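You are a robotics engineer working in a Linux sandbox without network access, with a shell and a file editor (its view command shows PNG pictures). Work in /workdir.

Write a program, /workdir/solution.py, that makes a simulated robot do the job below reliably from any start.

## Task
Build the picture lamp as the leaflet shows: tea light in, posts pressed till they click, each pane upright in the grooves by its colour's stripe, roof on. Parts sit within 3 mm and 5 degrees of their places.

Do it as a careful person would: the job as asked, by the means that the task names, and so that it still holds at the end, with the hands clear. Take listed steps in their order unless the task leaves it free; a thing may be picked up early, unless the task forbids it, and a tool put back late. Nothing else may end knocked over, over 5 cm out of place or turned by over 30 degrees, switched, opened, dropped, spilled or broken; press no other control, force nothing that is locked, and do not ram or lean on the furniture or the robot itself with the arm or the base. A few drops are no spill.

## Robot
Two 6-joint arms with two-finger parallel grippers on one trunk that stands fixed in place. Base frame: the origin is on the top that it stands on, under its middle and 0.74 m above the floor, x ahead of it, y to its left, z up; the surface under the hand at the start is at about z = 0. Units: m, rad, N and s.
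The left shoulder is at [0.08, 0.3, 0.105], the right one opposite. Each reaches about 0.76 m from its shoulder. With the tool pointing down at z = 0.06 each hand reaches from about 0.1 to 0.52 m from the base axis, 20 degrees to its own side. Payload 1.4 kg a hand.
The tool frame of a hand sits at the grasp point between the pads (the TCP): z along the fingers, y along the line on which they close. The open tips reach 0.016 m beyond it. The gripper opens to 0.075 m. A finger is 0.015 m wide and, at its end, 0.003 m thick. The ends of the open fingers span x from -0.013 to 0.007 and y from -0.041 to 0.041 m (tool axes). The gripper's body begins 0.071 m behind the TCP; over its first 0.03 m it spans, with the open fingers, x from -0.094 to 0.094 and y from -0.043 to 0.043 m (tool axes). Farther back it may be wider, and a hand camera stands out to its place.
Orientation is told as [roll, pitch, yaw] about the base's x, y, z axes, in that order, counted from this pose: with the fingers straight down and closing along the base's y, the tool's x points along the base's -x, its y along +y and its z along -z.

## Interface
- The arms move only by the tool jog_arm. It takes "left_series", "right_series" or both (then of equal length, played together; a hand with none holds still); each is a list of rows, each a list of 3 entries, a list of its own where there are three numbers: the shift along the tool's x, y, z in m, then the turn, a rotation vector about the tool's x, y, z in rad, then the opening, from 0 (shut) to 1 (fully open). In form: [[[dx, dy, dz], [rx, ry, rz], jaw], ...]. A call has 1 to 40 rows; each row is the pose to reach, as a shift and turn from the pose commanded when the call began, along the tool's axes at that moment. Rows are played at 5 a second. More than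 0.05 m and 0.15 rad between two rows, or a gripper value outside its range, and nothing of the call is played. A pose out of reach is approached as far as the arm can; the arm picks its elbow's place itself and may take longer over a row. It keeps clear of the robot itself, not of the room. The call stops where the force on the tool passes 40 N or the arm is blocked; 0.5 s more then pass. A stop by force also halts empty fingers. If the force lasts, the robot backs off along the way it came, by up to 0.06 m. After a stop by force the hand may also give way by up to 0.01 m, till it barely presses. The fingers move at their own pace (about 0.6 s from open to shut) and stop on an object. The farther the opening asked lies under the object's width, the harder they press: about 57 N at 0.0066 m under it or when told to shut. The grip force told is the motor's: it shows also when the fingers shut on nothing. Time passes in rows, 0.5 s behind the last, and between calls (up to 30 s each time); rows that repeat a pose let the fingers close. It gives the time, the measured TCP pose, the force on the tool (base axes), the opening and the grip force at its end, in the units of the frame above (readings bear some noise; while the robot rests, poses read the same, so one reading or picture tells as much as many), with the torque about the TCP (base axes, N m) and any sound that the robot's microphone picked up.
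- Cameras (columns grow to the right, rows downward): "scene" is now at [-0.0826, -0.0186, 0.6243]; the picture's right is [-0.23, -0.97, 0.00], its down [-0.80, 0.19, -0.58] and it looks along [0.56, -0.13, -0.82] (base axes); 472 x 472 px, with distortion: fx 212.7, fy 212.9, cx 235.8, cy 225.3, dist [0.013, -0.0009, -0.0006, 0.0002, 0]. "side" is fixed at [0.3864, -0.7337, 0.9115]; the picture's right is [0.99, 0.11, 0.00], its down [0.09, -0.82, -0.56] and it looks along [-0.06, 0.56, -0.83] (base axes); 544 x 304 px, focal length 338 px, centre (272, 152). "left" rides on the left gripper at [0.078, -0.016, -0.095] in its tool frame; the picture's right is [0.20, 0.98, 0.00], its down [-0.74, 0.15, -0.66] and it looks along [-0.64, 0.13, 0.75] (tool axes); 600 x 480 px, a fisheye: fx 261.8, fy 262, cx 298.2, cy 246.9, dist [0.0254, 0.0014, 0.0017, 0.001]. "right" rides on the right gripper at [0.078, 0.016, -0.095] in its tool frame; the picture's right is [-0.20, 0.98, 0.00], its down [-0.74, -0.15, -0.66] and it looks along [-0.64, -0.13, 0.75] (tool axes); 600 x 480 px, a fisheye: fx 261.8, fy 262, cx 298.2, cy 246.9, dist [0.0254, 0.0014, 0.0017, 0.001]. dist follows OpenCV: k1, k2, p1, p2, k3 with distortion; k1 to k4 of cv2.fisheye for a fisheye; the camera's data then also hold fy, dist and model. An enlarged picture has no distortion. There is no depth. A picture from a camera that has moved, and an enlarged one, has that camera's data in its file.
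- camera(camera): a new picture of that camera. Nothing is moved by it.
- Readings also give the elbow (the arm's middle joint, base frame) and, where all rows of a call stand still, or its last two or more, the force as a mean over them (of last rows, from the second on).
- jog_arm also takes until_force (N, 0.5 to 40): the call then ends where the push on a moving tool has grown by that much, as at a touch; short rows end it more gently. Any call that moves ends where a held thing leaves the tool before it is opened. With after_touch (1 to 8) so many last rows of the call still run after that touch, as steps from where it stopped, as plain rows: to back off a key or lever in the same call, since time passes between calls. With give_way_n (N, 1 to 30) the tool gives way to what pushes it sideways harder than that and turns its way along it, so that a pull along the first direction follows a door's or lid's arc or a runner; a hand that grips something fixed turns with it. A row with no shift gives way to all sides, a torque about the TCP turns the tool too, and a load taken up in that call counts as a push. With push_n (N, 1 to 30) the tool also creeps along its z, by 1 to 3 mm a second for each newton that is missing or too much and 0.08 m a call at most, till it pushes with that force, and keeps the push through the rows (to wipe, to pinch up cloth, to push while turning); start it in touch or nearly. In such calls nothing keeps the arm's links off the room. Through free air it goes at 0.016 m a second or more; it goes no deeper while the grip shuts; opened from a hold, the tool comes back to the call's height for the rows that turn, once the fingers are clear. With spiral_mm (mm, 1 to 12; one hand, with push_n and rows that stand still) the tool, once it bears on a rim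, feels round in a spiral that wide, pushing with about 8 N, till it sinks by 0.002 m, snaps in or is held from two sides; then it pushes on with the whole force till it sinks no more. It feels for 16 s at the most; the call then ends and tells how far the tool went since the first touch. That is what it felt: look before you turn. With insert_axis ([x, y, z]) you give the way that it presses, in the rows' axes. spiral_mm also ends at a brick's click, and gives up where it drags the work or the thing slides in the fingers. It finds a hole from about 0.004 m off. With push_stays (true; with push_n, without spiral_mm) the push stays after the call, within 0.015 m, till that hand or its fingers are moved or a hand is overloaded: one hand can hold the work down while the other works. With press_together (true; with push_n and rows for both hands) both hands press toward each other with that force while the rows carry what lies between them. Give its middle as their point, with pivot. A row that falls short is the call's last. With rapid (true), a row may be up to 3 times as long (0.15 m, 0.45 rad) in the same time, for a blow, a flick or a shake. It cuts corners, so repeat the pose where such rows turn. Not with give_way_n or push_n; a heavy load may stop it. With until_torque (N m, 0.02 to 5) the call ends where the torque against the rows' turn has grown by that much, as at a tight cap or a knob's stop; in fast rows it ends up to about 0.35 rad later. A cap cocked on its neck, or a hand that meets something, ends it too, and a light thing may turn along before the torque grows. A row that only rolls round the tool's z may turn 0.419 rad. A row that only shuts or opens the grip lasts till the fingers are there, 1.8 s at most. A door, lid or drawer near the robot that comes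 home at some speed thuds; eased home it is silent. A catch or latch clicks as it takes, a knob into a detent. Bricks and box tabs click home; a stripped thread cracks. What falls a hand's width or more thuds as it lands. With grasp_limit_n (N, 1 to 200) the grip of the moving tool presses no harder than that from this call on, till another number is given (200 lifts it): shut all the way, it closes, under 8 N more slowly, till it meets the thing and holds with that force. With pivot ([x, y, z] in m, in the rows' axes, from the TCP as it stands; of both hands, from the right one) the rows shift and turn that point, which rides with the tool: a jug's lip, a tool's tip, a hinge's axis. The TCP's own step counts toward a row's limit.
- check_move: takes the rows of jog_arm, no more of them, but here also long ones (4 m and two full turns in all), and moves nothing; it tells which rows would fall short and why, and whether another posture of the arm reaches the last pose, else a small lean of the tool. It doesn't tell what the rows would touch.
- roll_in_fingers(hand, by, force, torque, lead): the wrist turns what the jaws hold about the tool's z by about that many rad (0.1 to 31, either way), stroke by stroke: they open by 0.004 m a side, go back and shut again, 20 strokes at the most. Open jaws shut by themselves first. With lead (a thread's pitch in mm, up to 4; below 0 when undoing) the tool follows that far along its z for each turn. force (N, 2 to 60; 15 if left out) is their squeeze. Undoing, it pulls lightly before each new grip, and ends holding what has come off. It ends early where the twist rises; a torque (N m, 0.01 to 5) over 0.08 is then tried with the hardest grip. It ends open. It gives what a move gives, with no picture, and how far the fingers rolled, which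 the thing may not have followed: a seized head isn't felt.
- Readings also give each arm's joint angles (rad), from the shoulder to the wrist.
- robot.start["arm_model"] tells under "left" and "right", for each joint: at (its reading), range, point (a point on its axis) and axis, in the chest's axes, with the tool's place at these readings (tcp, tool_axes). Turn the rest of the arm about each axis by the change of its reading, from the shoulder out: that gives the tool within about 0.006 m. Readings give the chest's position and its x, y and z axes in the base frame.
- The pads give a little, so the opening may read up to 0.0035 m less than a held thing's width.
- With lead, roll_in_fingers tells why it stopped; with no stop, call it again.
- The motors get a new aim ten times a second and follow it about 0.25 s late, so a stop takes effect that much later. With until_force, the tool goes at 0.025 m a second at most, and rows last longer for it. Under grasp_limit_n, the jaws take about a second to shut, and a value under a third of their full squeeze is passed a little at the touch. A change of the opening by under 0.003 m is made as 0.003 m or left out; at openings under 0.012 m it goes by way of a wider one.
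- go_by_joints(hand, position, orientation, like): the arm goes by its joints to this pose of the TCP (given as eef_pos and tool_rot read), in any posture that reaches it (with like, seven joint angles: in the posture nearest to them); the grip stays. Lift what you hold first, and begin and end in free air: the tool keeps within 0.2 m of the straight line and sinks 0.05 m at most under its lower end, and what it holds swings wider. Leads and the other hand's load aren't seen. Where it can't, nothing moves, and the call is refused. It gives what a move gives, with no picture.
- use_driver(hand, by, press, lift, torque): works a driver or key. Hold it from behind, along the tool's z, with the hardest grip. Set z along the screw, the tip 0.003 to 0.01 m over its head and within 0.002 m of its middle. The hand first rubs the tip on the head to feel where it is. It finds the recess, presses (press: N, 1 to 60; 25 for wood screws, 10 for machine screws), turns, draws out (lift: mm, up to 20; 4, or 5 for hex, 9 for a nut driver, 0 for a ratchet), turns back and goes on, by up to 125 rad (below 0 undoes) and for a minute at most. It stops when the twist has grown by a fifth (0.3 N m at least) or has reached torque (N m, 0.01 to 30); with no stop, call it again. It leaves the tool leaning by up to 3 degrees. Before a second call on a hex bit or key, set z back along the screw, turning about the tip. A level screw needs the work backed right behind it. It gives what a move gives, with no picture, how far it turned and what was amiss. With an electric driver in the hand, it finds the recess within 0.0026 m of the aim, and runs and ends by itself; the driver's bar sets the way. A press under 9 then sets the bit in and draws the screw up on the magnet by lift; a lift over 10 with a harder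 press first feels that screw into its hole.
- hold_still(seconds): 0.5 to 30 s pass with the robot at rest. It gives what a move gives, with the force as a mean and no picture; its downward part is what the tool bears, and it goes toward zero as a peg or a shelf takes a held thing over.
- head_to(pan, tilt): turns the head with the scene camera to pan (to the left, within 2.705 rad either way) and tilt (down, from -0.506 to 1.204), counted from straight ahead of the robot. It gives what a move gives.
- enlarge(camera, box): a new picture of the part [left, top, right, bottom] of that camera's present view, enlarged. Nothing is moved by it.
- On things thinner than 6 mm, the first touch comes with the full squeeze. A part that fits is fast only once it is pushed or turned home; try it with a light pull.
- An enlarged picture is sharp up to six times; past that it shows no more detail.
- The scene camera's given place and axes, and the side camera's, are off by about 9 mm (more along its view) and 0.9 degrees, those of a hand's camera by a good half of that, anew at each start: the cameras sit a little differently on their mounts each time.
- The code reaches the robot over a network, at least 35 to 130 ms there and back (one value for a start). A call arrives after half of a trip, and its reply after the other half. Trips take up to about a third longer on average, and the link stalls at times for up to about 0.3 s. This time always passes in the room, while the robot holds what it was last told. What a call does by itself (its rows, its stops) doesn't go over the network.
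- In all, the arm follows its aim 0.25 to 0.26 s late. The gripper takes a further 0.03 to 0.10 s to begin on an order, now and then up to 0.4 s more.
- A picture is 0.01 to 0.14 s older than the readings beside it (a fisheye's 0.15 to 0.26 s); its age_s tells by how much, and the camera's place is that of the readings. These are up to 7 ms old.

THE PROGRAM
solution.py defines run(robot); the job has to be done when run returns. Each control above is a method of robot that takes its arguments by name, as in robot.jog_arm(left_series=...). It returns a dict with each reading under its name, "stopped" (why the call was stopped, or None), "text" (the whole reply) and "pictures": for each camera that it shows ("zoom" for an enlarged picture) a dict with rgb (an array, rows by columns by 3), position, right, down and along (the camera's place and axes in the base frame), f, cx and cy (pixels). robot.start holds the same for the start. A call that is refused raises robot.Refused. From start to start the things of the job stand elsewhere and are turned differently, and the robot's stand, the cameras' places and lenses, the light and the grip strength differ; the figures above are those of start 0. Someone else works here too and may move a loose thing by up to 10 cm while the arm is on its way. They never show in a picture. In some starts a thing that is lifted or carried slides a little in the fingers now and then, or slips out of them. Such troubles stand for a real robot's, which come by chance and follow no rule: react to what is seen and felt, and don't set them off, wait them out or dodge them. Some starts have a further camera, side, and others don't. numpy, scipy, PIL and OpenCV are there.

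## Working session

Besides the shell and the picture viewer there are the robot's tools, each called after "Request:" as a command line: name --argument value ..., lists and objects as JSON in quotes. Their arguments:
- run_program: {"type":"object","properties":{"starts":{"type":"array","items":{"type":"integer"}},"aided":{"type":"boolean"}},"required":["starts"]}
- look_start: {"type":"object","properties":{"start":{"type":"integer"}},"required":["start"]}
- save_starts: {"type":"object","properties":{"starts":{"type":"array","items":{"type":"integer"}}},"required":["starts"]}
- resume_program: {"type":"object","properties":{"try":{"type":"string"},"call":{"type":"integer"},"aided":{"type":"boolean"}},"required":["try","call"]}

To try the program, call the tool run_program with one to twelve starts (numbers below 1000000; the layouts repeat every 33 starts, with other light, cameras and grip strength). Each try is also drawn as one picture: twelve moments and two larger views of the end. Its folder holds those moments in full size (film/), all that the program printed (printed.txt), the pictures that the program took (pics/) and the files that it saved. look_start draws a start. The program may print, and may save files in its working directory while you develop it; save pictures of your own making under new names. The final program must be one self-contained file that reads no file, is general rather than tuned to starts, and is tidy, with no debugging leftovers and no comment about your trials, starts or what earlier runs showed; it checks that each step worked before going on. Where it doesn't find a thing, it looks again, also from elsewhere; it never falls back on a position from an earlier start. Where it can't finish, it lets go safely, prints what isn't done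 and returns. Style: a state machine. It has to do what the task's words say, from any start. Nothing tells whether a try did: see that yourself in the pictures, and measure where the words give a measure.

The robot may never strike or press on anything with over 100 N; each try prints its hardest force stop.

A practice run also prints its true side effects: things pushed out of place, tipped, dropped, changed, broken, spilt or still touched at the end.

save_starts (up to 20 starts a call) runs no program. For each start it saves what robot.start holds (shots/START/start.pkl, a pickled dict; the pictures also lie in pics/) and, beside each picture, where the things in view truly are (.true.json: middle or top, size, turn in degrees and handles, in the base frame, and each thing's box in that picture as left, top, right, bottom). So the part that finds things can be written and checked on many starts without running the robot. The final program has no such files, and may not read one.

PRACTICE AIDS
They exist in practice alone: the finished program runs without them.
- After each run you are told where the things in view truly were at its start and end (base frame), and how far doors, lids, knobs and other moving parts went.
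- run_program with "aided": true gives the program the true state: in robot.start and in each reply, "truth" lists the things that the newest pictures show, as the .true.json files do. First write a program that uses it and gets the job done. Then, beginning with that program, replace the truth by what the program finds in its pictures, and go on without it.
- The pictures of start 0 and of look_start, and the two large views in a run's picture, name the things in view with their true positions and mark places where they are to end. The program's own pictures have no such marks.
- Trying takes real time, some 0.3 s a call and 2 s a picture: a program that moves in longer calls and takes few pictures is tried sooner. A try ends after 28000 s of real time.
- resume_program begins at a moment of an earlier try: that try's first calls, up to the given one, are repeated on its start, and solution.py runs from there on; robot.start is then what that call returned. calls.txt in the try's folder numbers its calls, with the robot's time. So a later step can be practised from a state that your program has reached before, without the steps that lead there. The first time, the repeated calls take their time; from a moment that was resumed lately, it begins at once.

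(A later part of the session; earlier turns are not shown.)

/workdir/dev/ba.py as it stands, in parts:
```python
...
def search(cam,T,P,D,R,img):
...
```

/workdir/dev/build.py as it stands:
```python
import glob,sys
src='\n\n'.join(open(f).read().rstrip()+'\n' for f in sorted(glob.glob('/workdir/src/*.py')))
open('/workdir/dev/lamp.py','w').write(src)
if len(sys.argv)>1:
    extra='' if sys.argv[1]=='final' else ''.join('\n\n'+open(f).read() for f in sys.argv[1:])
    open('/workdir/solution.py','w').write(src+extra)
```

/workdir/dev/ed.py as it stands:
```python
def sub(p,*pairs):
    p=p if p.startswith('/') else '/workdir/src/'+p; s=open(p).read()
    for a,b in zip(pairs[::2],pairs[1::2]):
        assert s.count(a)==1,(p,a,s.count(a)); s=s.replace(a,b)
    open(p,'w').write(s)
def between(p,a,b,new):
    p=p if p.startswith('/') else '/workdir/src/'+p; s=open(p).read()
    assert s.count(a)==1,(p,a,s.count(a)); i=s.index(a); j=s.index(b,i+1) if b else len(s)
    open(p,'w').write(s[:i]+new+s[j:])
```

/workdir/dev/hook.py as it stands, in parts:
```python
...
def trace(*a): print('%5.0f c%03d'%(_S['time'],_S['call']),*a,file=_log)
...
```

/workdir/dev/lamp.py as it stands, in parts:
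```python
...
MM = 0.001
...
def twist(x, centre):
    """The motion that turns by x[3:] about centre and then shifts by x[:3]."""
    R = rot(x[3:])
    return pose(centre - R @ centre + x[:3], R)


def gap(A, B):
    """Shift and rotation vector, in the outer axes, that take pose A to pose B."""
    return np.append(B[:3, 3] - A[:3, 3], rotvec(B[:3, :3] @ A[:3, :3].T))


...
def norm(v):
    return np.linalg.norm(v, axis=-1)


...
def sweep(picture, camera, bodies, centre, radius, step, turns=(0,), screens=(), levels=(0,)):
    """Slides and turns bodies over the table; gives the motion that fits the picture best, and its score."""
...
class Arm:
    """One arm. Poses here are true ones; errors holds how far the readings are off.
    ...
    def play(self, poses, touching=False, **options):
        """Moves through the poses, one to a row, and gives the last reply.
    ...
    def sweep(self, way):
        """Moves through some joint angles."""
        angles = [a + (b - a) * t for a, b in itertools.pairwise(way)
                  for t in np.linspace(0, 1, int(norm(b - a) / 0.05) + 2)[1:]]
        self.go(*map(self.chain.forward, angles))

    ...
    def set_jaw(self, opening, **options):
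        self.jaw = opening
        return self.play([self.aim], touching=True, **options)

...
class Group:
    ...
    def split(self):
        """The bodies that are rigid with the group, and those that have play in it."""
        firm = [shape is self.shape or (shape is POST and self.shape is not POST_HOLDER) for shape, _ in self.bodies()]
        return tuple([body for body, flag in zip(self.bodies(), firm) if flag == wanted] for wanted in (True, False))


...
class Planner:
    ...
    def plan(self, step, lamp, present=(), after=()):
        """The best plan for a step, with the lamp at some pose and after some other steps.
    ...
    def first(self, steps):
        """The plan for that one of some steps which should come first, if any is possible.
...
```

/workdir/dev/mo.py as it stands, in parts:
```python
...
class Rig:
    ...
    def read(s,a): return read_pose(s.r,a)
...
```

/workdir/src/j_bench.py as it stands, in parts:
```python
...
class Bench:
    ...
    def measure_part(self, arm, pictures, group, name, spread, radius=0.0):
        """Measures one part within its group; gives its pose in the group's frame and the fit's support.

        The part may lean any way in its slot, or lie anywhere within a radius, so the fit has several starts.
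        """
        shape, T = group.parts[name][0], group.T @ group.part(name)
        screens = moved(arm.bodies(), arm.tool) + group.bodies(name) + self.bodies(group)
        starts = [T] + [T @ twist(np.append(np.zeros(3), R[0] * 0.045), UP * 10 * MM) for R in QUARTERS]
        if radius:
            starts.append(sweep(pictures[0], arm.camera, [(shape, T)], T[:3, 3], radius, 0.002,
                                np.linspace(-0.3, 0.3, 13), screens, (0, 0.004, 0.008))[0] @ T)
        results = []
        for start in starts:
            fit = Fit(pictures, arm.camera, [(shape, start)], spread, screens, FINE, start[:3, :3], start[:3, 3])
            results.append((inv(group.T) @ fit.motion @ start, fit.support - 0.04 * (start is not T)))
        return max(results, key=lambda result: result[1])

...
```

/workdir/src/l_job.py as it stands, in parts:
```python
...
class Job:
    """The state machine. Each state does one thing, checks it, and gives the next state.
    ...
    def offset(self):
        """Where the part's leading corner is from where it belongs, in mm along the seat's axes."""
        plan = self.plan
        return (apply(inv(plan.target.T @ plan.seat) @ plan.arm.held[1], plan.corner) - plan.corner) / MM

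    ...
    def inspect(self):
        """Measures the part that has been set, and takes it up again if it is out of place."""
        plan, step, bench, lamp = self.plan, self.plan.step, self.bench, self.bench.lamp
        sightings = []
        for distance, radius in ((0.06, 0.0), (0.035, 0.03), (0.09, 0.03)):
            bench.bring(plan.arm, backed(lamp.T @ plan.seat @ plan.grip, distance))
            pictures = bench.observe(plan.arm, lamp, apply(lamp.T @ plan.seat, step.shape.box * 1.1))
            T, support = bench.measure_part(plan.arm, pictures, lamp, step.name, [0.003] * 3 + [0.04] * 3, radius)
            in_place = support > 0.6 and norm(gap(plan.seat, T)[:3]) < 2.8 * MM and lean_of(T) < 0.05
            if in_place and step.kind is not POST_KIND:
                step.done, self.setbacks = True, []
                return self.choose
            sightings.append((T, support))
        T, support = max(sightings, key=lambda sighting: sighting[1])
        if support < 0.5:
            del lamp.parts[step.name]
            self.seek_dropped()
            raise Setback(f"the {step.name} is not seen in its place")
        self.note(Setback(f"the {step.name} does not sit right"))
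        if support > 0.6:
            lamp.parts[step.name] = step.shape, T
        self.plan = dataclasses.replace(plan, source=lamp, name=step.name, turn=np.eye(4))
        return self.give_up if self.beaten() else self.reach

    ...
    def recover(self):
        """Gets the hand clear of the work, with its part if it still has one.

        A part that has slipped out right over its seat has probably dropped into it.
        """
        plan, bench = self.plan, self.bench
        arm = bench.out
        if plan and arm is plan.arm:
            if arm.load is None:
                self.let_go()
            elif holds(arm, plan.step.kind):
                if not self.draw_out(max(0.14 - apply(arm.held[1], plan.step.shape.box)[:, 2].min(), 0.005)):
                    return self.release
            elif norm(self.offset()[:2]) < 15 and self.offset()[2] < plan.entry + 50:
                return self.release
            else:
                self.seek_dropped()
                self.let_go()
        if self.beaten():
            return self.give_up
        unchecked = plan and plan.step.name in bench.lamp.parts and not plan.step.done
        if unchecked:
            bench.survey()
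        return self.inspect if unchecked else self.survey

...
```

```bash
cd /workdir && cat src/i_plans.py src/c_parts.py
```

```text
# ---------------------------------------------------------------- choosing arm and grasp

TURNS, TURN_LEFT_OVER = np.radians(np.arange(-49, 50, 7)), np.radians(25)
SHIFT_TOLL = 0.75


def grip(tilt, height, along=0.0, yaw=0.0):
    """The tool's pose in a part's frame: from above, tilted by some degrees with the camera on the lower side."""
    return pose(R=rz(np.radians(yaw))) @ pose(np.array([along, 0, height]) * MM, ry(-np.radians(tilt)) @ DOWN)


def backed(T, distance):
    """The tool drawn back from a grasp, halfway between its own axis and straight up."""
    return shifted(T, unit(UP - T[:3, 2]) * distance)


def turned(T, angle):
    return T @ pose(R=rz(angle))


def with_play(angle):
    """How far a post has to be turned for the lamp to follow by an angle."""
    return angle + np.copysign(0.06, angle)


@dataclasses.dataclass(eq=False)
class Kind:
    """How a kind of part is handled; lengths in mm.

    A part with a chamfered foot goes in upright and is wiggled on its way down. Any other goes in tilted, with
    its lowest corner where it has room. It is wiggled toward that corner and then set upright, which finds a
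    tight fit from farther off than its play. Places in the opening are told as how far aside and how far
    toward the camera they lie.
    """
    grips: list     # tool poses in the part's frame, each with a cost
    turns: int      # in how many ways round it fits alike
    width: float    # the jaws on it
    opening: float  # the jaws round it
    squeeze: float  # N
    lift: float     # how far it rises to come free
    entry: float    # how far above its seat it meets the lamp
    slot: float     # how far above its place it meets its holder
    corner: tuple   # the corner that goes in first
    tilt: float     # rad
    inset: tuple    # where it is lowered
    aim: float      # how well it has to be lined up with that place
    dip: float      # how deep the corner goes there
    wiggle: list    # the places that it is then sent to, each with how much deeper
    bite: float     # how deep the part is when it is set upright

    def ways(self, T):
        return [turned(T, 2 * np.pi * k / self.turns) for k in range(self.turns)]


LIGHT_KIND = Kind(
    grips=[(grip(tilt, 8 + np.hypot(16, 7.3) * np.cos(np.radians(abs(tilt) - 25)), -1 - tilt / 6), abs(tilt - 10) / 40)
           for tilt in (10, 20, 0, 30, 38, 45, -10, -20, -30)],
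    turns=36, width=38, opening=60, squeeze=5, lift=30, entry=RING_TOP - DECK, slot=0, corner=(0, 0),
    tilt=0, inset=(0, 0), aim=1, dip=1.5, bite=5,
    wiggle=[(2, 0, 0), (0, 2, 0.3), (-2, 0, 0.6), (0, -2, 0.9), (2, 0, 1.2), (0, 2, 1.5), (-1.5, 0, 1.8), (0, 0, 2)])
POST_KIND = Kind(
    grips=[(grip(tilt, 94), abs(tilt - 25) / 40 + (tilt > 45)) for tilt in (10, 20, 30, 37, 44, 51, 58, 0, -10)],
    turns=4, width=16, opening=36, squeeze=200, lift=40, entry=PEG, slot=15, corner=(0, 0),
    tilt=0, inset=(0, 0.5), aim=0.7, dip=2, bite=6,
    wiggle=[(2, 0, 0), (0, 2, 0.3), (-2, 0, 0.6), (0, -2, 0.9), (2, 0, 1.2), (0, 2, 1.5), (-1.5, 0, 1.8), (0, 0, 2)])
PANE_KIND = Kind(
    grips=[(grip(tilt, height, along),
            max(abs(tilt - 30) / 50, (tilt - 39) / 6) + abs(height - 80) / 80 + abs(along) / 60)
           for tilt, height, along in [(10, 80, -10), (20, 80, 0), (30, 80, 0), (40, 80, 0), (50, 88, 0), (58, 91, 0),
                                       (20, 64, 0), (30, 64, 0), (40, 64, 0), (20, 50, 0), (0, 64, 18), (-15, 64, 18)]],
    turns=2, width=PANE_THICK, opening=22, squeeze=200, lift=30, entry=POST_LENGTH - PEG, slot=19,
    corner=(0, PANE_HALF), tilt=0.11, inset=(0, -1.8), aim=1.2, dip=3, bite=12,
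    wiggle=[(0, 0, 0), (1, 1.5, 0), (-1, 2.5, 0.3), (0.6, 3.2, 0.8), (0, 3.2, 1.6), (0, 3, 2.5)])
ROOF_KIND = Kind(
    grips=[(grip(tilt, 54, -2, yaw), abs(tilt - 30) / 40 + abs(yaw) / 200)
           for tilt in (10, 20, 30, 40, 50) for yaw in (0, -22, 22, 45)],
    turns=4, width=2 * KNOB_RADIUS, opening=44, squeeze=200, lift=30, entry=ROOF_SEAT, slot=0,
    corner=(SKIRT_HALF, SKIRT_HALF), tilt=0.1, inset=(3, 3), aim=1.5, dip=4, bite=7,
    wiggle=[(1, 1, 0), (-1.5, 0, 0), (0, -1.5, 0.3), (-2, -2, 0.6), (-2, -2, 1)])


@dataclasses.dataclass(eq=False)
class Step:
    """A part that the lamp needs: its seat in the lamp's frame, and the group that has it."""
    name: str
    kind: Kind
    shape: Shape
    seat: np.ndarray
    source: Group
    done: bool = False

    def stock(self):
        """The parts that would do, by name, with their poses in the source's frame."""
        if self.source.T is None:
            return {}
        if self.source.shape is self.shape:
            return {None: np.eye(4)}
        return {name: T for name, (shape, T) in self.source.parts.items() if shape is self.shape}

    def free_slots(self, after=()):
        """The slots of the source that are free once some other steps are done, with their poses."""
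        taken = set(self.source.parts).difference(*(step.stock() for step in after if step is not self))
        return {slot: T for slot, T in enumerate(self.source.slots) if slot not in taken}


def undone(steps):
    return [step for step in steps if not step.done]


@dataclasses.dataclass(eq=False)
class Plan:
    """Which arm takes which part of the source with which grip, and to which seat in the target.

    name, slot: what the part is called in the source and in the target.
    turn: the way round that the part is taken. mirror: on which side of the seat the arm's shoulder is.
    """
    cost: float
    step: Step = None
    arm: Arm = None
    name: object = None
    turn: np.ndarray = None
    grip: np.ndarray = None
    seat: np.ndarray = None
    mirror: float = 1.0
    source: Group = None
    target: Group = None
    slot: object = None

    @property
    def entry(self):
        return self.step.kind.slot if self.target is self.step.source else self.step.kind.entry

    def point(self, place):
        """A place in the opening, in the seat's frame."""
        return np.array([-place[1], self.mirror * place[0], 0.0]) * MM

    def place(self, offset):
        """The place in the opening that lies so many mm along the seat's axes."""
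        return np.array([self.mirror * offset[1], -offset[0]])

    @property
    def corner(self):
        return self.point(self.step.kind.corner)

    def poised(self, height, place=(0, 0), tilt=0.0):
        """The part's pose in the lamp's frame, with its leading corner so high over a place."""
        return self.seat @ pose(self.corner + self.point(place) + UP * height * MM,
                                rot(np.cross(UP, unit(self.corner)) * tilt)) @ pose(-self.corner)


def stance_cost(chain, poses, room, hand):
    """How awkward some tool poses are: zero with the joints and the hand well clear, infinite if impossible."""
    angles = [chain.joints(T) for T in poses]
    spare = min(slack(q) for q in angles)
    if spare < 0.02:
        return np.inf
    clear = min(room.spare(chain.side, T, hand) for T in poses)
    if clear < 1 * MM:
        return np.inf
    twisted, stretched = 0.2 * angles[0][4] ** 2 + 0.05 * angles[0][5] ** 2, max(0, 1.0 - angles[0][2])
    return 2 * max(0, 1 - spare / 0.2) ** 2 + 2 * max(0, 1 - clear / 0.008) ** 2 + twisted + stretched


def pick_cost(kind, chain, tool, room):
    poses = [tool, shifted(tool, UP * kind.lift * MM * 0.7)]
    poses += [chain.eased(backed(tool, way), 0.2) for way in (0.03, 0.06)]
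    return stance_cost(chain, poses, room, hand_balls(chain.side, kind.opening))


def place_cost(plan, lamp, room):
    kind, chain, entry = plan.step.kind, plan.arm.chain, plan.entry
    poses = [lamp @ plan.poised(height, kind.inset, tilt) @ plan.grip for height, tilt in
             ((0, 0), (entry - kind.bite, 0), (entry - kind.bite, kind.tilt), (entry + 10, kind.tilt))]
    return stance_cost(chain, poses + [backed(poses[0], 0.04)], room, hand_balls(chain.side, kind.opening))


def cheapest(plans):
    return min(plans, key=lambda plan: plan.cost, default=Plan(np.inf))


def seated(plan, seat, target, room):
    """The plan, with the best way round to set its part into a seat of a target at some pose."""
    shoulder = apply(inv(target), SHOULDER[plan.arm.side])
    options = [dataclasses.replace(plan, seat=T, mirror=np.copysign(1, apply(inv(T), shoulder)[1]))
               for T in plan.step.kind.ways(seat)]
    return cheapest(dataclasses.replace(way, cost=plan.cost + place_cost(way, target, room)) for way in options)


class Planner:
    """Weighs the ways to do the steps, for the bench as it stands; failures counts what has gone wrong before."""

    def __init__(self, bench, failures):
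        self.bench, self.failures = bench, failures
        self.rooms = {arm: bench.room(arm) for arm in bench.arms}
        self.pick, self.shift = functools.cache(self.pick), functools.cache(self.shift)

    def choices(self, step, grips):
        """The arms and grips for a step, the cheapest first."""
        return sorted((Plan(cost + 0.3 * (arm is not self.bench.out) + self.failures[step.name, arm, id(G)]
                            + 0.3 * self.failures[step.name, arm], step, arm, grip=G, source=step.source,
                            target=self.bench.lamp, slot=step.name)
                       for arm in self.bench.arms for G, cost in grips), key=lambda plan: plan.cost)

    def room(self, arm, lamp, present=()):
        """The room with the lamp at some pose, and the parts of some steps counted as in it."""
        group = self.bench.lamp
        parts = [(group.shape, np.eye(4)), *group.parts.values(), *((step.shape, step.seat) for step in present)]
        return self.bench.room(arm, group, [(shape, lamp @ T) for shape, T in parts])

    def pick(self, step, arm, grip_bytes, slot):
        """The best way to take a part for a step with some grip: from a given slot, or from wherever one is."""
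        kind, source, G = step.kind, step.source, np.frombuffer(grip_bytes).reshape(4, 4)
        stock = step.stock() if slot is None else {slot: source.slots[slot]}
        return cheapest(Plan(pick_cost(kind, arm.chain, source.T @ T @ turn @ G, self.rooms[arm]), name=name, turn=turn)
                        for name, T in stock.items() for turn in kind.ways(np.eye(4)))

    def route(self, plans, seat, target, rooms, slot=None):
        """The best of some choices of arm and grip for bringing a part to a seat of a target at some pose."""
        best = Plan(np.inf)
        for plan in plans:
            if plan.cost < best.cost:
                pick = self.pick(plan.step, plan.arm, plan.grip.tobytes(), slot)
                plan = dataclasses.replace(plan, cost=plan.cost + pick.cost, name=pick.name, turn=pick.turn)
                if plan.cost < best.cost:
                    best = cheapest([best, seated(plan, seat, target, rooms[plan.arm])])
        return best

    def shift(self, step, slot):
        """How to move a step's part to another slot of its holder."""
        holder = step.source
        rooms = {arm: self.bench.room(arm, holder, holder.bodies(slot)) for arm in self.bench.arms}
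        plans = [dataclasses.replace(plan, target=holder, slot=slot) for plan in self.choices(step, step.kind.grips)]
        return self.route(plans, holder.slots[slot], holder.T, rooms)

    def plan(self, step, lamp, present=(), after=()):
        """The best plan for a step, with the lamp at some pose and after some other steps.

        Where no good grip serves at both ends, the plan is to move the part to a handier slot first.
        """
        rooms = {arm: self.room(arm, lamp, present) for arm in self.bench.arms}
        plans = self.choices(step, step.kind.grips)
        best = self.route(plans, step.seat, lamp, rooms)
        for slot in step.free_slots(after):
            if best.cost > SHIFT_TOLL and (shift := self.shift(step, slot)).cost < np.inf:
                onward = self.route(plans, step.seat, lamp, rooms, slot)
                best = cheapest([best, dataclasses.replace(shift, cost=SHIFT_TOLL + shift.cost / 4 + onward.cost)])
        return best

    def first(self, steps):
        """The plan for that one of some steps which should come first, if any is possible.

        A step waits if the others make it easier. Else far seats come first, as parts in near ones would hide them.
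        """
        def urgency(plan):
            return (plan.cost <= self.plan(plan.step, lamp, after=steps).cost,
                    norm((lamp @ plan.step.seat)[:3, 3] - SHOULDER[plan.arm.side]))

        lamp = self.bench.lamp.T
        return max((plan for step in steps if (plan := self.plan(step, lamp)).cost < np.inf), key=urgency, default=None)

    def turning(self, posts, start, end):
        """How to take hold of a post to turn the lamp between two angles, counted from how it stands."""
        bench, best, end = self.bench, Plan(np.inf), start + with_play(end - start)
        around = Room(bench.bodies(bench.lamp))
        for angle in np.linspace(start, end, 12)[1:]:
            rim = apply(turned(bench.lamp.T, angle), square(70, DECK / 2))
            if around.clearance(specks(rim)) < 4 * MM:
                return best
        stances = [turned(bench.lamp.T, angle) for angle in np.linspace(start, end, 4)]
        rooms = {arm: [self.room(arm, T) for T in stances] for arm in bench.arms}
        for plan in (plan for step in posts for plan in self.choices(step, POST_KIND.grips[1:5])):
            for seat in POST_KIND.ways(plan.step.seat):
                worst = 0.0
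                for T, room in zip(stances, rooms[plan.arm]):
                    if plan.cost + worst < best.cost:
                        worst = max(worst, pick_cost(POST_KIND, plan.arm.chain, T @ seat @ plan.grip, room))
                best = cheapest([best, dataclasses.replace(plan, cost=plan.cost + worst, seat=seat)])
        return best

    def arrange(self, posts, pairs, now):
        """By how much to turn the lamp now, and which panes to set then.

        The wrist cannot hold a pane upright that faces the arm squarely. So one facing pair of panes may go in
        with the lamp turned any way, and the other pair with the lamp back near the way it stood.
        now: how far the lamp is turned from that way.
        """
        lamp, pairs = self.bench.lamp.T, sorted(pairs, key=len)
        panes, toll = pairs[0] + pairs[1], 1 + self.failures["turn"]

        @functools.cache
        def cost(pair, turn, last=False):
            costs = [self.plan(step, turned(lamp, turn - now), panes, panes if last else pairs[pair]).cost
                     for step in pairs[pair]]
            return sum(max(each, each ** 2) for each in costs)

        @functools.cache
        def effort(start, end):
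            return 0 if start == end else toll + abs(end - start) / 2 + self.turning(posts, start - now, end - now).cost

        if cost(0, now) + cost(1, now) < 0.8 * len(panes) and abs(now) < TURN_LEFT_OVER:
            return 0.0, panes
        turns = [now, *TURNS] if len(pairs[1]) == 2 else [now]
        options = sorted((cost(pair, first) + cost(1 - pair, last, True) + toll * ((first != now) + (last != first)),
                          pair, first, last)
                         for pair in ((0, 1) if len(pairs[0]) == 2 else (0,))
                         for first in (turns if pairs[0] else [now]) for last in turns if abs(last) < TURN_LEFT_OVER)
        best = np.inf, 0.0, panes
        for least, pair, first, last in options:
            if least < best[0]:
                total = cost(pair, first) + cost(1 - pair, last, True) + effort(now, first) + effort(first, last)
                if total < best[0]:
                    best = (total, first - now, pairs[pair]) if pairs[pair] else (total, last - now, pairs[1])
        return best[1:]
# ---------------------------------------------------------------- the parts (measures in mm)

DECK, RING_TOP, SOCKET = 19.0, 25.0, 48.0
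POST_LENGTH, PEG, POST_HALF = 110.0, 10.0, 8.0
PANE_HALF, PANE_THICK, PANE_HEIGHT = 43.5, 3.0, 98.0
LIGHT_RADIUS, LIGHT_HEIGHT = 19.0, 18.4
ROOF_HEIGHT, KNOB_RADIUS, SKIRT, SKIRT_HALF, ROOF_SEAT = 55.2, 10.6, 13.0, 57.0, 9.0
POST_SLOTS, PANE_SLOTS, SLOT_FLOOR = (-67.5, -22.5, 22.5, 67.5), (-63.0, -21.0, 21.0, 63.0), 5.0
# Sections of a finger along the tool's z: z, its span in x, its inner and outer face.
FINGER = np.array([(-48, -61.4, 7.5, 3.1, 23), (-11.3, -28.3, 7.4, 0.8, 7.6), (2.1, -16.2, 7.2, 0, 5.4),
                   (16, -3.7, 7.3, 0, 2.8)])


def base_shape(colours):
    """The base, with stripes of these colours on its sides +x, +y, -x and -y."""
    shape = Shape(3)
    shape.screen(circle(19.8, DECK, 12), circle(19.8, RING_TOP, 12), DARK)
    shape.solid(square(70, 3), square(70, DECK), DARK)
    for R, colour in zip(QUARTERS, colours):
        shape.solid(oblong(56, 67.1, -33.1, 33.1, DECK) @ R.T, oblong(56, 67.1, -33.1, 33.1, DECK + 0.6) @ R.T,
                    colour, SMOOTH, SMOOTH)
        shape.pitch = 1.2 * MM
        shape.mark((square(5.4, DECK) + [SOCKET * MM, SOCKET * MM, 0]) @ R.T, DARK, CREASE)
        shape.pitch = 3 * MM
    shape.mark(circle(24.1, RING_TOP), BRASS, CREASE)
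    shape.mark(circle(19.8, RING_TOP), BRASS, CREASE, inside=False)
    return shape.done([(70, 70, 0, DECK)])


def post_shape():
    shape = Shape(1.2)
    neck = POST_LENGTH - 6
    shape.solid(square(3, 0), square(5, 2), BROWN, SMOOTH, SMOOTH)
    shape.solid(square(5, 2), square(5, PEG), BROWN, rims=SMOOTH)
    shape.pitch = 2 * MM
    shape.solid(square(4, PEG), square(4, POST_LENGTH), BROWN, SMOOTH, SMOOTH)
    for R in QUARTERS:
        foot, shoulder = (oblong(2.1, POST_HALF, 2.1, POST_HALF, z) @ R.T for z in (PEG, neck))
        shape.solid(foot, shoulder, BROWN)
        shape.solid(shoulder, oblong(3.4, 6.9, 3.4, 6.9, POST_LENGTH) @ R.T, BROWN)
    return shape.done()


def pane_shape(colour):
    """A pane is mostly seen edge-on, where its short edges tell the most; so these get many points."""
    shape = Shape(2.5)
    w, t = PANE_HALF, PANE_THICK / 2
    shape.solid(oblong(-w, w, -t, t, 0), oblong(-w, w, -t, t, PANE_HEIGHT), colour, SMOOTH, SMOOTH)
    shape.face_rows = [row for row in shape.face_rows if abs(row[0]) > 33 * MM or abs(row[2] - 47 * MM) > 39 * MM]
    shape.edge_rows += [[row[0], y * MM, *row[2:]] for row in shape.edge_rows if abs(row[4]) > 0.9
                        for y in np.linspace(-0.8, 0.8, 14)]
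    for R in QUARTERS[::2]:
        window = np.array([[-32.6, -t, 8.8], [32.6, -t, 8.8], [32.6, -t, 85.2], [-32.6, -t, 85.2]]) * MM
        shape.mark(window @ R.T, colour, inside=False)
    return shape.done()


def light_shape():
    shape = Shape(1.5)
    shape.solid(circle(LIGHT_RADIUS - 1.5, 0), circle(LIGHT_RADIUS, 1.5), LIGHT, SMOOTH, SMOOTH)
    shape.solid(circle(LIGHT_RADIUS, 1.5), circle(LIGHT_RADIUS, LIGHT_HEIGHT), LIGHT, SMOOTH)
    for (r0, z0), (r1, z1) in itertools.pairwise([(2.6, LIGHT_HEIGHT), (4.4, 24.2), (0.9, 36)]):
        shape.solid(circle(r0, z0, 12), circle(r1, z1, 12), FLAME, SMOOTH, SMOOTH)
    return shape.done([(15, 15, 0, LIGHT_HEIGHT), (4, 4, 0, 36)])


def roof_shape():
    shape = Shape(3)
    shape.solid(square(62, 0), square(66, SKIRT), BROWN, SMOOTH, SMOOTH)
    shape.solid(square(66, SKIRT), square(66, 16), BROWN, SMOOTH, SMOOTH)
    shape.solid(square(66, 16), square(10, 36.3), BROWN, rims=SMOOTH)
    shape.pitch = 1.5 * MM
    shape.solid(circle(KNOB_RADIUS, 39.6, 24), circle(KNOB_RADIUS, ROOF_HEIGHT, 24), BRASS, SMOOTH, SMOOTH)
    return shape.done([(66, 66, 0, 18), (48, 48, 0, 24), (30, 30, 0, 30), (9, 9, 0, ROOF_HEIGHT)])


def block_shape(half_x, half_y, height, slots=()):
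    shape = Shape(3.5)
    shape.solid(*(oblong(-half_x, half_x, -half_y, half_y, z) for z in (0, height)), WOOD)
    shape.pitch = 6 * MM
    for slot in slots:
        shape.mark(oblong(*slot, height), WOOD, inside=False)
    return shape.done()


def leaflet_shape():
    """The leaning card, known by the brown square printed on it; the wall stands behind it."""
    shape = Shape(3)
    shape.solid(oblong(-51, 51, -25, -24, 15.7), oblong(-51, 51, 24.4, 25.4, 105), BROWN, SMOOTH, SMOOTH)
    shape.done()
    shape.blocks = [(pose([-0.126, 0.044, 0.131], rx(-0.506)), np.array([0.22, 0.012, 0.16])),
                    (pose([-0.126, 0.42, 0.5]), np.array([0.6, 0.2, 1.0]))]
    return shape


def finger_shape(sign):
    """One finger in the tool frame, with the jaws shut; sign tells on which side of y it lies."""
    shape = Shape(2)
    loops = [oblong(x0, x1, *sorted((sign * inner, sign * outer)), z) for z, x0, x1, inner, outer in FINGER]
    for lower, upper in itertools.pairwise(loops):
        shape.solid(lower, upper, DARK, SMOOTH, SMOOTH)
    shape.edge_rows = [row for row in shape.edge_rows if abs(row[5]) > 0.3 or row[2] > 15.9 * MM]
    return shape.done()


def palm_shape():
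    shape = Shape(20)
    shape.solid(oblong(-94, 8, -48, 48, -85), oblong(-94, 8, -48, 48, -58), DARK)
    return shape.done()


POST, TEA_LIGHT, ROOF, LEAFLET, PALM = post_shape(), light_shape(), roof_shape(), leaflet_shape(), palm_shape()
PANES = {colour: pane_shape(colour) for colour in (*PANE_COLOURS, PAINT)}
POST_HOLDER = block_shape(94.8, 29.8, 29.8, [(x - 8.65, x + 8.65, -8.65, 8.65) for x in POST_SLOTS])
PANE_HOLDER = block_shape(54.9, 79.9, 23.9, [(-44.3, 44.3, y - 2, y + 2) for y in PANE_SLOTS])
FINGERS = {sign: finger_shape(sign) for sign in (-1, 1)}
```

```bash
cd /workdir && grep -n -A14 'SETBACK' runs/047_start269/trace.txt | grep -v '   fit\|   kf' | cut -c1-180 | head -30; grep -B12 'SETBACK' runs/047_start269/trace.txt | grep '==' 
```

```text
615:  524 c493 !! SETBACK Setback('the left arm fell short: stopped in row 5 (left hand): the held thing left the tool; the commanded pose is now the measured one')
616-  524 c493 == recover
617-  525 c494    jog left 1 {'grasp_limit_n': 200} F [1.0, -1.7, 0.9] open 0.0442 {}
618-  527 c495 == survey
619-  532 c503 find pic 278 [140. 140.  22.] 0.90 [249.7 169.    4.8] 22
620-  532 c503 find pic 278 [189.6  59.6  29.8] 1.14 [449.7 308.3   4.6] 43
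621-  532 c503 find pic 278 [109.8 159.8  23.9] 1.21 [ 201.4 -149.8   -1. ] -124
622-  532 c503 find pic 278 [132.  132.   55.2] 0.76 [502.3 158.4   1.2] -142
623-  532 c503 find pic 278 [102.   50.4  89.3] 1.03 [ 366.1 -190.7    5.1] -142
624-  532 c503 == choose
625-  532 c503 == reach roof left tilt 30 z 54 cost 0.78
  514 c487 == grasp
  522 c492 == carry
```

View /workdir/runs/047_start267/film.png

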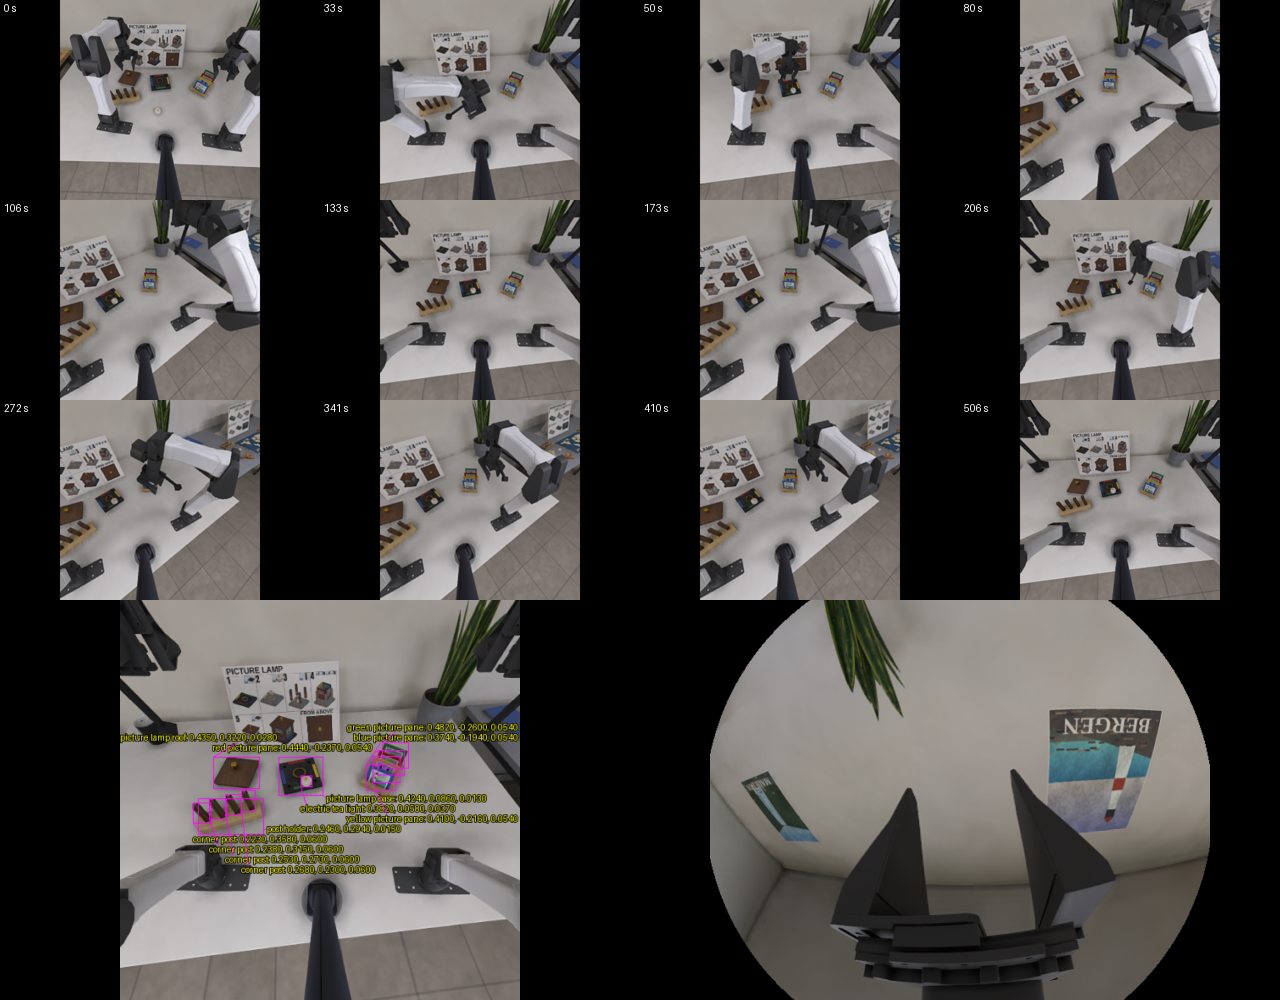

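```bash
cd /workdir && grep -n "^def \|^class " src/d_vision.py && sed -n '/^class Pattern/,$p' src/d_vision.py && cat dev/x_drop.py dev/drop.txt dev/cp.py && ls runs/047_start267/cp | head -12
```

```text
4:class Lens:
34:def table_colour(rgb):
42:class Picture(Lens):
58:def moved(bodies, motion):
62:def hidden(points, eye, bodies, material=None):
71:class Edges:
96:def face_points(bodies, eye, screens=()):
109:class Sighting:
148:class Fit:
195:class Pattern:
228:def grid(radius, step, axes=np.eye(3), levels=(0,)):
238:def sweep(picture, camera, bodies, centre, radius, step, turns=(0,), screens=(), levels=(0,)):
256:def fit_held(pictures, camera, tool, shape, seat, screens, touched):
297:def enlarged(robot, camera, lens, points):
class Pattern:
    """What colours to expect where on and around some bodies, each material weighing about the same."""

    def __init__(self, bodies, eye, screens=(), margin=3 * MM, most=260):
        points, materials = face_points(bodies, eye, screens)
        edges = Edges(bodies, eye, screens)
        groups = []
        for material in np.unique(np.append(materials, edges.material[edges.outline])):
            on, rim = points[materials == material], edges.outline & (edges.material == material)
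            within, around = (edges.points[rim] + edges.across[rim] * step for step in (-1.2 * MM, margin))
            within, around = (at[hidden(eye + (at - eye) * 3, eye, bodies, material) == covered]
                              for at, covered in ((within, True), (around, False)))
            groups.append((np.vstack([on, within[~hidden(within + unit(eye - within) * 5 * MM, eye, bodies)]]),
                           material, 1))
            if material != LIGHT:
                groups.append((around, material, -1))
        groups = [group for group in groups if len(group[0])]
        shares = np.array([len(group[0]) for group in groups]) ** 0.5
        rows = [np.zeros((0, 5))]
        for (points, material, sign), share in zip(groups, shares / max(shares.sum(), 1)):
            points = points[np.unique(np.linspace(0, len(points) - 1, int(most * share) + 1).astype(int))]
            rows.append(np.column_stack([points, np.full((len(points), 2), [material, sign * share / len(points)])]))
        rows = np.vstack(rows)
        self.points, self.material, self.weight = rows[:, :3], rows[:, 3].astype(int), rows[:, 4]

    def scores(self, picture, camera, motions):
        """From 0 to 1, how well the picture shows the pattern after each of the motions."""
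        motions = (inv(camera) @ motions).astype(np.float32)
        points = self.points.astype(np.float32) @ motions[:, :3, :3].transpose(0, 2, 1) + motions[:, None, :3, 3]
        like, inside = picture.likeness(points, self.material)
        return np.where(inside, np.where(self.weight > 0, like, 1 - like), 0.4) @ np.abs(self.weight)


def grid(radius, step, axes=np.eye(3), levels=(0,)):
    """Shifts that fill a disc, or a stack of discs, as motions."""
    ticks = np.arange(-round(radius / step), round(radius / step) + 1) * step
    shifts = np.array(list(itertools.product(ticks, ticks, levels)))
    shifts = shifts[norm(shifts[:, :2]) <= radius + step / 2]
    motions = np.tile(np.eye(4), (len(shifts), 1, 1))
    motions[:, :3, 3] = shifts @ axes.T
    return motions


def sweep(picture, camera, bodies, centre, radius, step, turns=(0,), screens=(), levels=(0,)):
    """Slides and turns bodies over the table; gives the motion that fits the picture best, and its score."""
    slides, best = grid(radius, step, levels=levels), (np.eye(4), -1)
    for turn in turns:
        swivel = twist(np.array([0, 0, 0, 0, 0, turn]), centre)
        pattern = Pattern([(shape, swivel @ T) for shape, T in bodies], camera[:3, 3], screens, max(step, 2.5 * MM))
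        scores = pattern.scores(picture, camera, slides) - 0.01 * (norm(slides[:, :3, 3]) / radius) ** 2
        if scores.max() > best[1]:
            best = slides[scores.argmax()] @ swivel, scores.max()
    return best


# The ways in which a part may slip: how far sideways, how far up, and by what angles about the pads' axis.
SLIDES, SWINGS = np.arange(-24, 7, 1.5) * MM, np.linspace(-0.42, 0.42, 71)
SWUNG, SLID = ([0], [0], SWINGS), ([0], SLIDES, [0])
SLID_AND_SWUNG, ASTRAY = ([0], SLIDES, SWINGS), (np.arange(-9, 10, 3) * MM, SLIDES, SWINGS)


def fit_held(pictures, camera, tool, shape, seat, screens, touched):
    """How a part sits in the fingers, as a merit and a pose in the tool's frame, from how it sat before.

    One camera tells little of a part's distance, so the simplest account of the pictures is taken: a part
    that has touched something tends to swing between the pads, one that hangs free to slide down.
    """
    middle, hinge = tool[:3, 3], tool[:3, 1]
    aside = unit(np.cross(hinge, (tool @ seat)[:3, 2]))
    axes = np.column_stack([aside, hinge, np.cross(aside, hinge)])

    def fitted(start, slide, swing):
        fit = Fit(pictures, camera, [(shape, start)], [1e-6, 0.001, slide + 1e-6, 0.012, swing + 1e-5, 0.012],
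                  screens, (2.5, 1.5, 1, 0.6, 0.4), axes, middle)
        return fit.match * (fit.count > 40), fit.motion @ start

    def best_of(ranges, count):
        slips = np.array(list(itertools.product(*ranges)))
        motions = np.tile([twist(np.append(np.zeros(3), hinge * swing), middle) for swing in ranges[2]],
                          (len(ranges[0]) * len(ranges[1]), 1, 1))
        motions[:, :3, 3] += slips[:, :2] @ axes[:, ::2].T
        scores = np.mean([pattern.scores(picture, camera, motions) for picture in pictures], 0)
        order, fits = np.argsort(norm(slips * [2, 1, 0.1]) - scores), []
        for _ in range(count):
            fits.append(fitted(motions[order[0]] @ still, 0.002 * any(ranges[1]), 0.02 * any(ranges[2])))
            order = order[norm((slips[order] - slips[order[0]]) / [0.004, 0.004, 0.05]) > 1]
        return max(fits, key=lambda fit: fit[0])

    still = fitted(tool @ seat, 0, 0)[1]
    merit, T = fitted(still, 0, 0.003)
    pattern, bar = Pattern([(shape, still)], camera[:3, 3], screens, 1.2 * MM, 700), merit
    for ranges, count, good, toll in ((SLID, 2, 1, 0.04 if touched else -0.01), (SWUNG, 2, 0.85, 0.03),
                                      (SLID_AND_SWUNG, 3, 0.9, 0.07), (ASTRAY, 4, 0.6, 0.1)):
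        if merit < good and len(pattern.points):
            better, slipped = best_of(ranges, count)
            sunk = (middle - apply(slipped @ inv(still), middle))[2] > 1.5 * MM
            toll = toll if sunk else max(toll, 0.04)
            if better - toll > bar:
                merit, T, bar = better, slipped, better - toll
    return merit, inv(tool) @ T


def enlarged(robot, camera, lens, points):
    """An enlarged picture that holds the points, given in the camera's axes, as far as they are in view."""
    uv = np.clip(lens.pixels(points), 0, lens.size - 1)
    side = np.clip(np.ptp(uv, axis=0).max(), 60, lens.size.min() - 2)
    low = np.clip((uv.min(0) + uv.max(0) - side) / 2, 0, lens.size - 1 - side)
    return robot.enlarge(camera=camera, box=[int(v) for v in (*low, *(low + side))])["pictures"]["zoom"]
# dev: open the fingers some rows into the first carry
_st,_rows=open('/workdir/dev/drop.txt').read().split()
_carry=getattr(Job,_st)
_D=dict(left=1)
def _c(s):
    if _D['left']:
        _D['left']-=1; arm=s.plan.arm; play=Arm.play; rows=int(_rows)
        def p(a,poses,**o):
            Arm.play=play; play(a,poses[:rows],**o); j=a.jaw; a.set_jaw(a.opening+0.008); r=a.set_jaw(j); r=dict(r,stopped='the held thing left the tool'); return r
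        Arm.play=p
    return _carry(s)
setattr(Job,_st,_c)
_ch=Job.choose
def _c2(s): return s.finish if s.plan and s.plan.step.done else _ch(s)
Job.choose=_c2
line_up 20
# exec this: gives cp(path) -> job (offline)
import os,sys,glob,pickle; os.environ['OMP_NUM_THREADS']='1'; os.environ['OPENBLAS_NUM_THREADS']='1'; sys.path.insert(0,'/workdir/dev')
exec(open('/workdir/dev/lamp.py').read())
np.set_printoptions(precision=2,suppress=True,linewidth=200)
class _Un(pickle.Unpickler):
    def persistent_load(s,n): return None if n=='robot' else eval(n)
    def find_class(s,m,n): return globals()[n] if n in globals() and isinstance(globals()[n],type) and 'numpy' not in m else super().find_class(m,n)
def cp(p): return _Un(open(sorted(glob.glob('/workdir/runs/'+p+'*'))[0],'rb')).load()[0]
def raw(run,n):
    data,white=pickle.load(open(f'/workdir/runs/{run}/raw/{n:03d}.pkl','rb')); data=dict(data,rgb=cv2.imdecode(data['rgb'],1)[:,:,::-1].copy()); return Picture(data,white)
def fitrec(run,n): return pickle.load(open(f'/workdir/runs/{run}/fits/{n:03d}.pkl','rb'))
def six(g): return '[%5.1f %5.1f %5.1f | %4.1f %4.1f %4.1f]'%(*(g[:3]*1000),*np.degrees(g[3:]))
from mont import mont
def draw(pic,cam,bodies,screens=(),text=''):
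    im=(np.clip(pic.rgb/1.3,0,1)**0.6*255).astype('u1')[:,:,::-1].copy()
    if bodies:
        e=Edges(bodies,cam[:3,3],screens)
        for q,o in zip(np.clip(pic.pixels(apply(inv(cam),e.points)),-1e4,1e4),e.outline): cv2.circle(im,(int(q[0]*16),int(q[1]*16)),9 if pic.model is None else 3,(255,0,255) if o else (255,255,0),-1,cv2.LINE_AA,4)
    cv2.putText(im,text,(4,14),0,0.5,(0,0,255),1); return im
def save(ims,c=3): cv2.imwrite('/workdir/out/a.png',mont(ims,c))
0000_prepare.pkl
0007_survey.pkl
0014_choose.pkl
0014_take_bearings.pkl
0016_choose.pkl
0016_reach.pkl
0021_grasp.pkl
0025_carry.pkl
0026_recover.pkl
0026_release.pkl
0028_inspect.pkl
0037_recover.pkl
```

```bash
cd /workdir && cat > /tmp/e.py <<'E'
exec(open('/workdir/dev/ed.py').read())
sub('j_bench.py','''            starts.append(sweep(pictures[0], arm.camera, [(shape, T)], T[:3, 3], radius, 0.002,
''','''            starts.append(sweep(pictures[0], arm.camera, [(shape, T)], T[:3, 3], radius, max(radius / 28, 0.002),
''')
sub('l_job.py','((0.06, 0.0), (0.035, 0.03), (0.09, 0.03))','((0.06, 0.0), (0.035, 0.03), (0.09, 0.03), (0.11, 0.085))',
'''        A part that has slipped out right over its seat has probably dropped into it.
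''','''        A part that has slipped out near its seat is sought there first.
''',
'''            elif norm(self.offset()[:2]) < 15 and self.offset()[2] < plan.entry + 50:
''','''            elif norm(self.offset()[:2]) < (130 if plan.target is bench.lamp else 15):
''')
E
python3 /tmp/e.py && python3 dev/build.py dev/hook.py && cat > dev/x_stop.py <<'E'
# dev: end once the step in work is done
_ch=Job.choose
def _c2(s): return s.finish if s.plan and s.plan.step.done else _ch(s)
Job.choose=_c2
E
python3 dev/build.py dev/hook.py dev/x_stop.py; echo /workdir/runs/047_start267/cp/0026_recover.pkl > dev/resume.txt
```

```text
(no output)
```

Request:
resume_program --try "047_start267" --call 26

```text
start 267: the program ran to its end; ended at 109 s after 62 calls; force stops 0; side effects: none; picture: runs/048_start267/film.png
truly, at the start (base frame, m): picture lamp base middle [0.424, 0.086, 0.013], turned 106.0 degrees; electric tea light middle [0.186, 0.066, 0.018], turned -37.0 degrees; red picture pane middle [0.444, -0.237, 0.054], turned -121.0 degrees; blue picture pane middle [0.374, -0.194, 0.054], turned -121.0 degrees; green picture pane middle [0.482, -0.26, 0.054], turned -121.0 degrees; yellow picture pane middle [0.41, -0.216, 0.054], turned -121.0 degrees; picture lamp roof middle [0.435, 0.322, 0.028], turned -7.0 degrees; corner post middle [0.223, 0.358, 0.06], turned -71.0 degrees; corner post middle [0.238, 0.315, 0.06], turned -71.0 degrees; corner post middle [0.253, 0.273, 0.06], turned -71.0 degrees; corner post middle [0.268, 0.23, 0.06], turned -71.0 degrees; pane holder middle [0.427, -0.226, 0.012], turned -121.0 degrees; post holder middle [0.246, 0.294, 0.015], turned -71.0 degrees; picture lamp leaflet middle [0.679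, 0.146, 0.133], turned -82.0 degrees; snake plant middle [0.75, -0.493, 0.25], turned -64.0 degrees
truly, at the end (base frame, m): picture lamp base middle [0.424, 0.086, 0.013], turned 106.0 degrees; electric tea light middle [0.425, 0.086, 0.037], turned -42.0 degrees; red picture pane middle [0.444, -0.237, 0.054], turned -121.0 degrees; blue picture pane middle [0.374, -0.194, 0.054], turned -121.0 degrees; green picture pane middle [0.482, -0.26, 0.054], turned -121.0 degrees; yellow picture pane middle [0.41, -0.216, 0.054], turned -121.0 degrees; picture lamp roof middle [0.435, 0.322, 0.028], turned -7.0 degrees; corner post middle [0.223, 0.358, 0.06], turned -71.0 degrees; corner post middle [0.238, 0.315, 0.06], turned -71.0 degrees; corner post middle [0.253, 0.273, 0.06], turned -71.0 degrees; corner post middle [0.268, 0.23, 0.06], turned -71.0 degrees
DEV c40 the tea light does not sit right
Not done: post 1, post 2, post 3, post 4, blue pane, green pane, yellow pane, red pane, roof ().
```

```bash
cd /workdir && python3 - <<'E'
import glob,re,collections
C=collections.defaultdict(list); n=0
for t in sorted(glob.glob('/workdir/runs/0*/trace.txt')):
    r=t.split('/')[-2]
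    if r[:3] not in ('031','032','033','035','038','047'): continue
    n+=1; part=None; state=None
    for l in open(t):
        m=re.search(r'== (\w+) ?(.*)',l)
        if m:
            state=m[1]
            if state=='reach': part=[k for k in ('light','post','pane','roof') if k in m[2]][0]
        if 'SLIP' in l and 'touched' not in l:
            v=[float(x) for x in re.findall(r'-?\d+\.\d+',l)]
            if v[2]<-2.5: C[part].append((r[-3:],state,v[2]))
        if 'left the tool' in l and 'SETBACK' in l: C[part].append((r[-3:],state,'OUT'))
print(n)
for k,v in C.items(): print(k,len(v),' '.join(f'{a}:{b[:4]}:{c}' for a,b,c in v))
E
```

```text
62
pane 29 100:carr:-6.2 183:carr:-5.3 183:carr:-3.5 186:carr:-5.3 190:carr:-4.7 190:carr:-4.2 190:line:-4.7 190:line:-4.7 190:line:-4.5 192:carr:-4.1 194:line:-3.1 197:carr:-8.6 200:carr:-4.1 200:carr:-6.0 227:carr:-3.8 231:carr:-3.9 231:carr:-4.7 231:line:-4.4 234:carr:-4.7 236:carr:-5.2 252:carr:-5.1 265:carr:-5.4 269:carr:-7.9 271:carr:-5.5 272:carr:-6.0 272:carr:-3.5 273:carr:-3.7 273:carr:-7.1 275:line:-3.3
post 14 176:carr:-4.5 182:line:-3.3 183:carr:-5.8 184:line:-5.7 192:carr:-3.2 202:line:-4.9 231:line:-4.1 236:carr:-3.9 236:carr:-2.9 245:carr:-5.8 253:line:-4.6 253:line:-2.9 269:line:-3.2 272:carr:-2.6
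roof 2 190:carr:OUT 269:carr:OUT
light 2 197:carr:-2.9 267:carr:OUT
```

```bash
cd /workdir && for s in 264 265 268 270 271 275; do ls runs/047_start$s/cp/*carry.pkl | head -1; done; cat > dev/x_drop.py <<'E'
# dev: open the fingers when the part is within some mm of its seat in the first carry
_l=open('/workdir/dev/drop.txt').read().split(); open('/workdir/dev/drop.txt','w').write(' '.join(_l[1:] or _l)); _dist=float(_l[0])
_carry=Job.carry
_D=dict(left=1)
def _c(s):
    if _D['left']:
        _D['left']-=1; arm=s.plan.arm; play=Arm.play
        def p(a,poses,**o):
            Arm.play=play; P=[poses[0]]
            for A,B in zip(poses,poses[1:]):
                for f in np.linspace(0,1,11)[1:]:
                    T=twist(gap(A,B)*f,A[:3,3])@A
                    if norm((T-poses[-1])[:2,3])<_dist*MM: break
                else: P.append(B); continue
                P.append(T); break
            play(a,P,**o); trace('DROP at',s.offset()); j=a.jaw; a.set_jaw(a.opening+0.008); r=a.set_jaw(j); r=dict(r,stopped='the held thing left the tool'); return r
        Arm.play=p
    return _carry(s)
Job.carry=_c
E
python3 dev/build.py dev/hook.py dev/x_drop.py dev/x_stop.py; echo 25 70 90 > dev/drop.txt; for s in 265 268 271; do ls /workdir/runs/047_start$s/cp/*carry.pkl | head -1; done > dev/resume.txt
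```

```text
runs/047_start264/cp/0024_carry.pkl
runs/047_start265/cp/0025_carry.pkl
runs/047_start268/cp/0026_carry.pkl
runs/047_start270/cp/0026_carry.pkl
runs/047_start271/cp/0025_carry.pkl
runs/047_start275/cp/0024_carry.pkl
```

Request:
resume_program --try "047_start265" --call 25

```text
start 265: the program ran to its end; ended at 627 s after 300 calls; force stops 0; side effects: none; picture: runs/049_start265/film.png
truly, at the start (base frame, m): picture lamp base middle [0.358, 0.041, 0.013], turned 138.0 degrees; electric tea light middle [0.097, 0.115, 0.018], turned 156.0 degrees; red picture pane middle [0.238, -0.123, 0.054], turned -145.0 degrees; blue picture pane middle [0.192, -0.056, 0.054], turned -145.0 degrees; green picture pane middle [0.264, -0.16, 0.054], turned -145.0 degrees; yellow picture pane middle [0.216, -0.091, 0.054], turned -145.0 degrees; picture lamp roof middle [0.505, 0.203, 0.028], turned -172.0 degrees; corner post middle [0.382, 0.416, 0.06], turned -108.0 degrees; corner post middle [0.368, 0.373, 0.06], turned -108.0 degrees; corner post middle [0.354, 0.331, 0.06], turned -108.0 degrees; corner post middle [0.341, 0.288, 0.06], turned -108.0 degrees; post holder middle [0.361, 0.352, 0.015], turned -108.0 degrees; pane holder middle [0.227, -0.107, 0.012], turned -145.0 degrees; picture lamp leaflet middle [0.558, -0.173, 0.133], turned -133.0 degrees; snake plant middle [0.176, -0.595, 0.25], turned -112.0 degrees
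truly, at the end (base frame, m): picture lamp base middle [0.358, 0.041, 0.013], turned 138.0 degrees; electric tea light middle [0.297, 0.118, 0.019], turned -114.0 degrees; red picture pane middle [0.238, -0.123, 0.054], turned -145.0 degrees; blue picture pane middle [0.192, -0.056, 0.054], turned -145.0 degrees; green picture pane middle [0.264, -0.16, 0.054], turned -145.0 degrees; yellow picture pane middle [0.216, -0.091, 0.054], turned -145.0 degrees; picture lamp roof middle [0.505, 0.203, 0.028], turned -172.0 degrees; corner post middle [0.382, 0.416, 0.06], turned -108.0 degrees; corner post middle [0.368, 0.374, 0.06], turned -108.0 degrees; corner post middle [0.354, 0.331, 0.06], turned -108.0 degrees; corner post middle [0.341, 0.288, 0.06], turned -108.0 degrees; picture lamp leaflet middle [0.558, -0.173, 0.133], turned -133.0 degrees; post holder middle [0.361, 0.352, 0.015], turned -108.0 degrees
DEV c28 the right arm fell short: the held thing left the tool
DEV c42 the tea light is not seen in its place
DEV c91 the tea light is not where it was
DEV c135 the tea light cannot be found
DEV c180 the tea light is not where it was
DEV c227 the tea light is not where it was
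DEV c274 the tea light is not where it was
DEV c321 the tea light is not where it was
Not done: tea light, post 1, post 2, post 3, post 4, green pane, yellow pane, red pane, blue pane, roof (the right arm fell short: the held thing left the tool; the tea light is not seen in its place; the tea light is not where it was; the tea light cannot be found).
```

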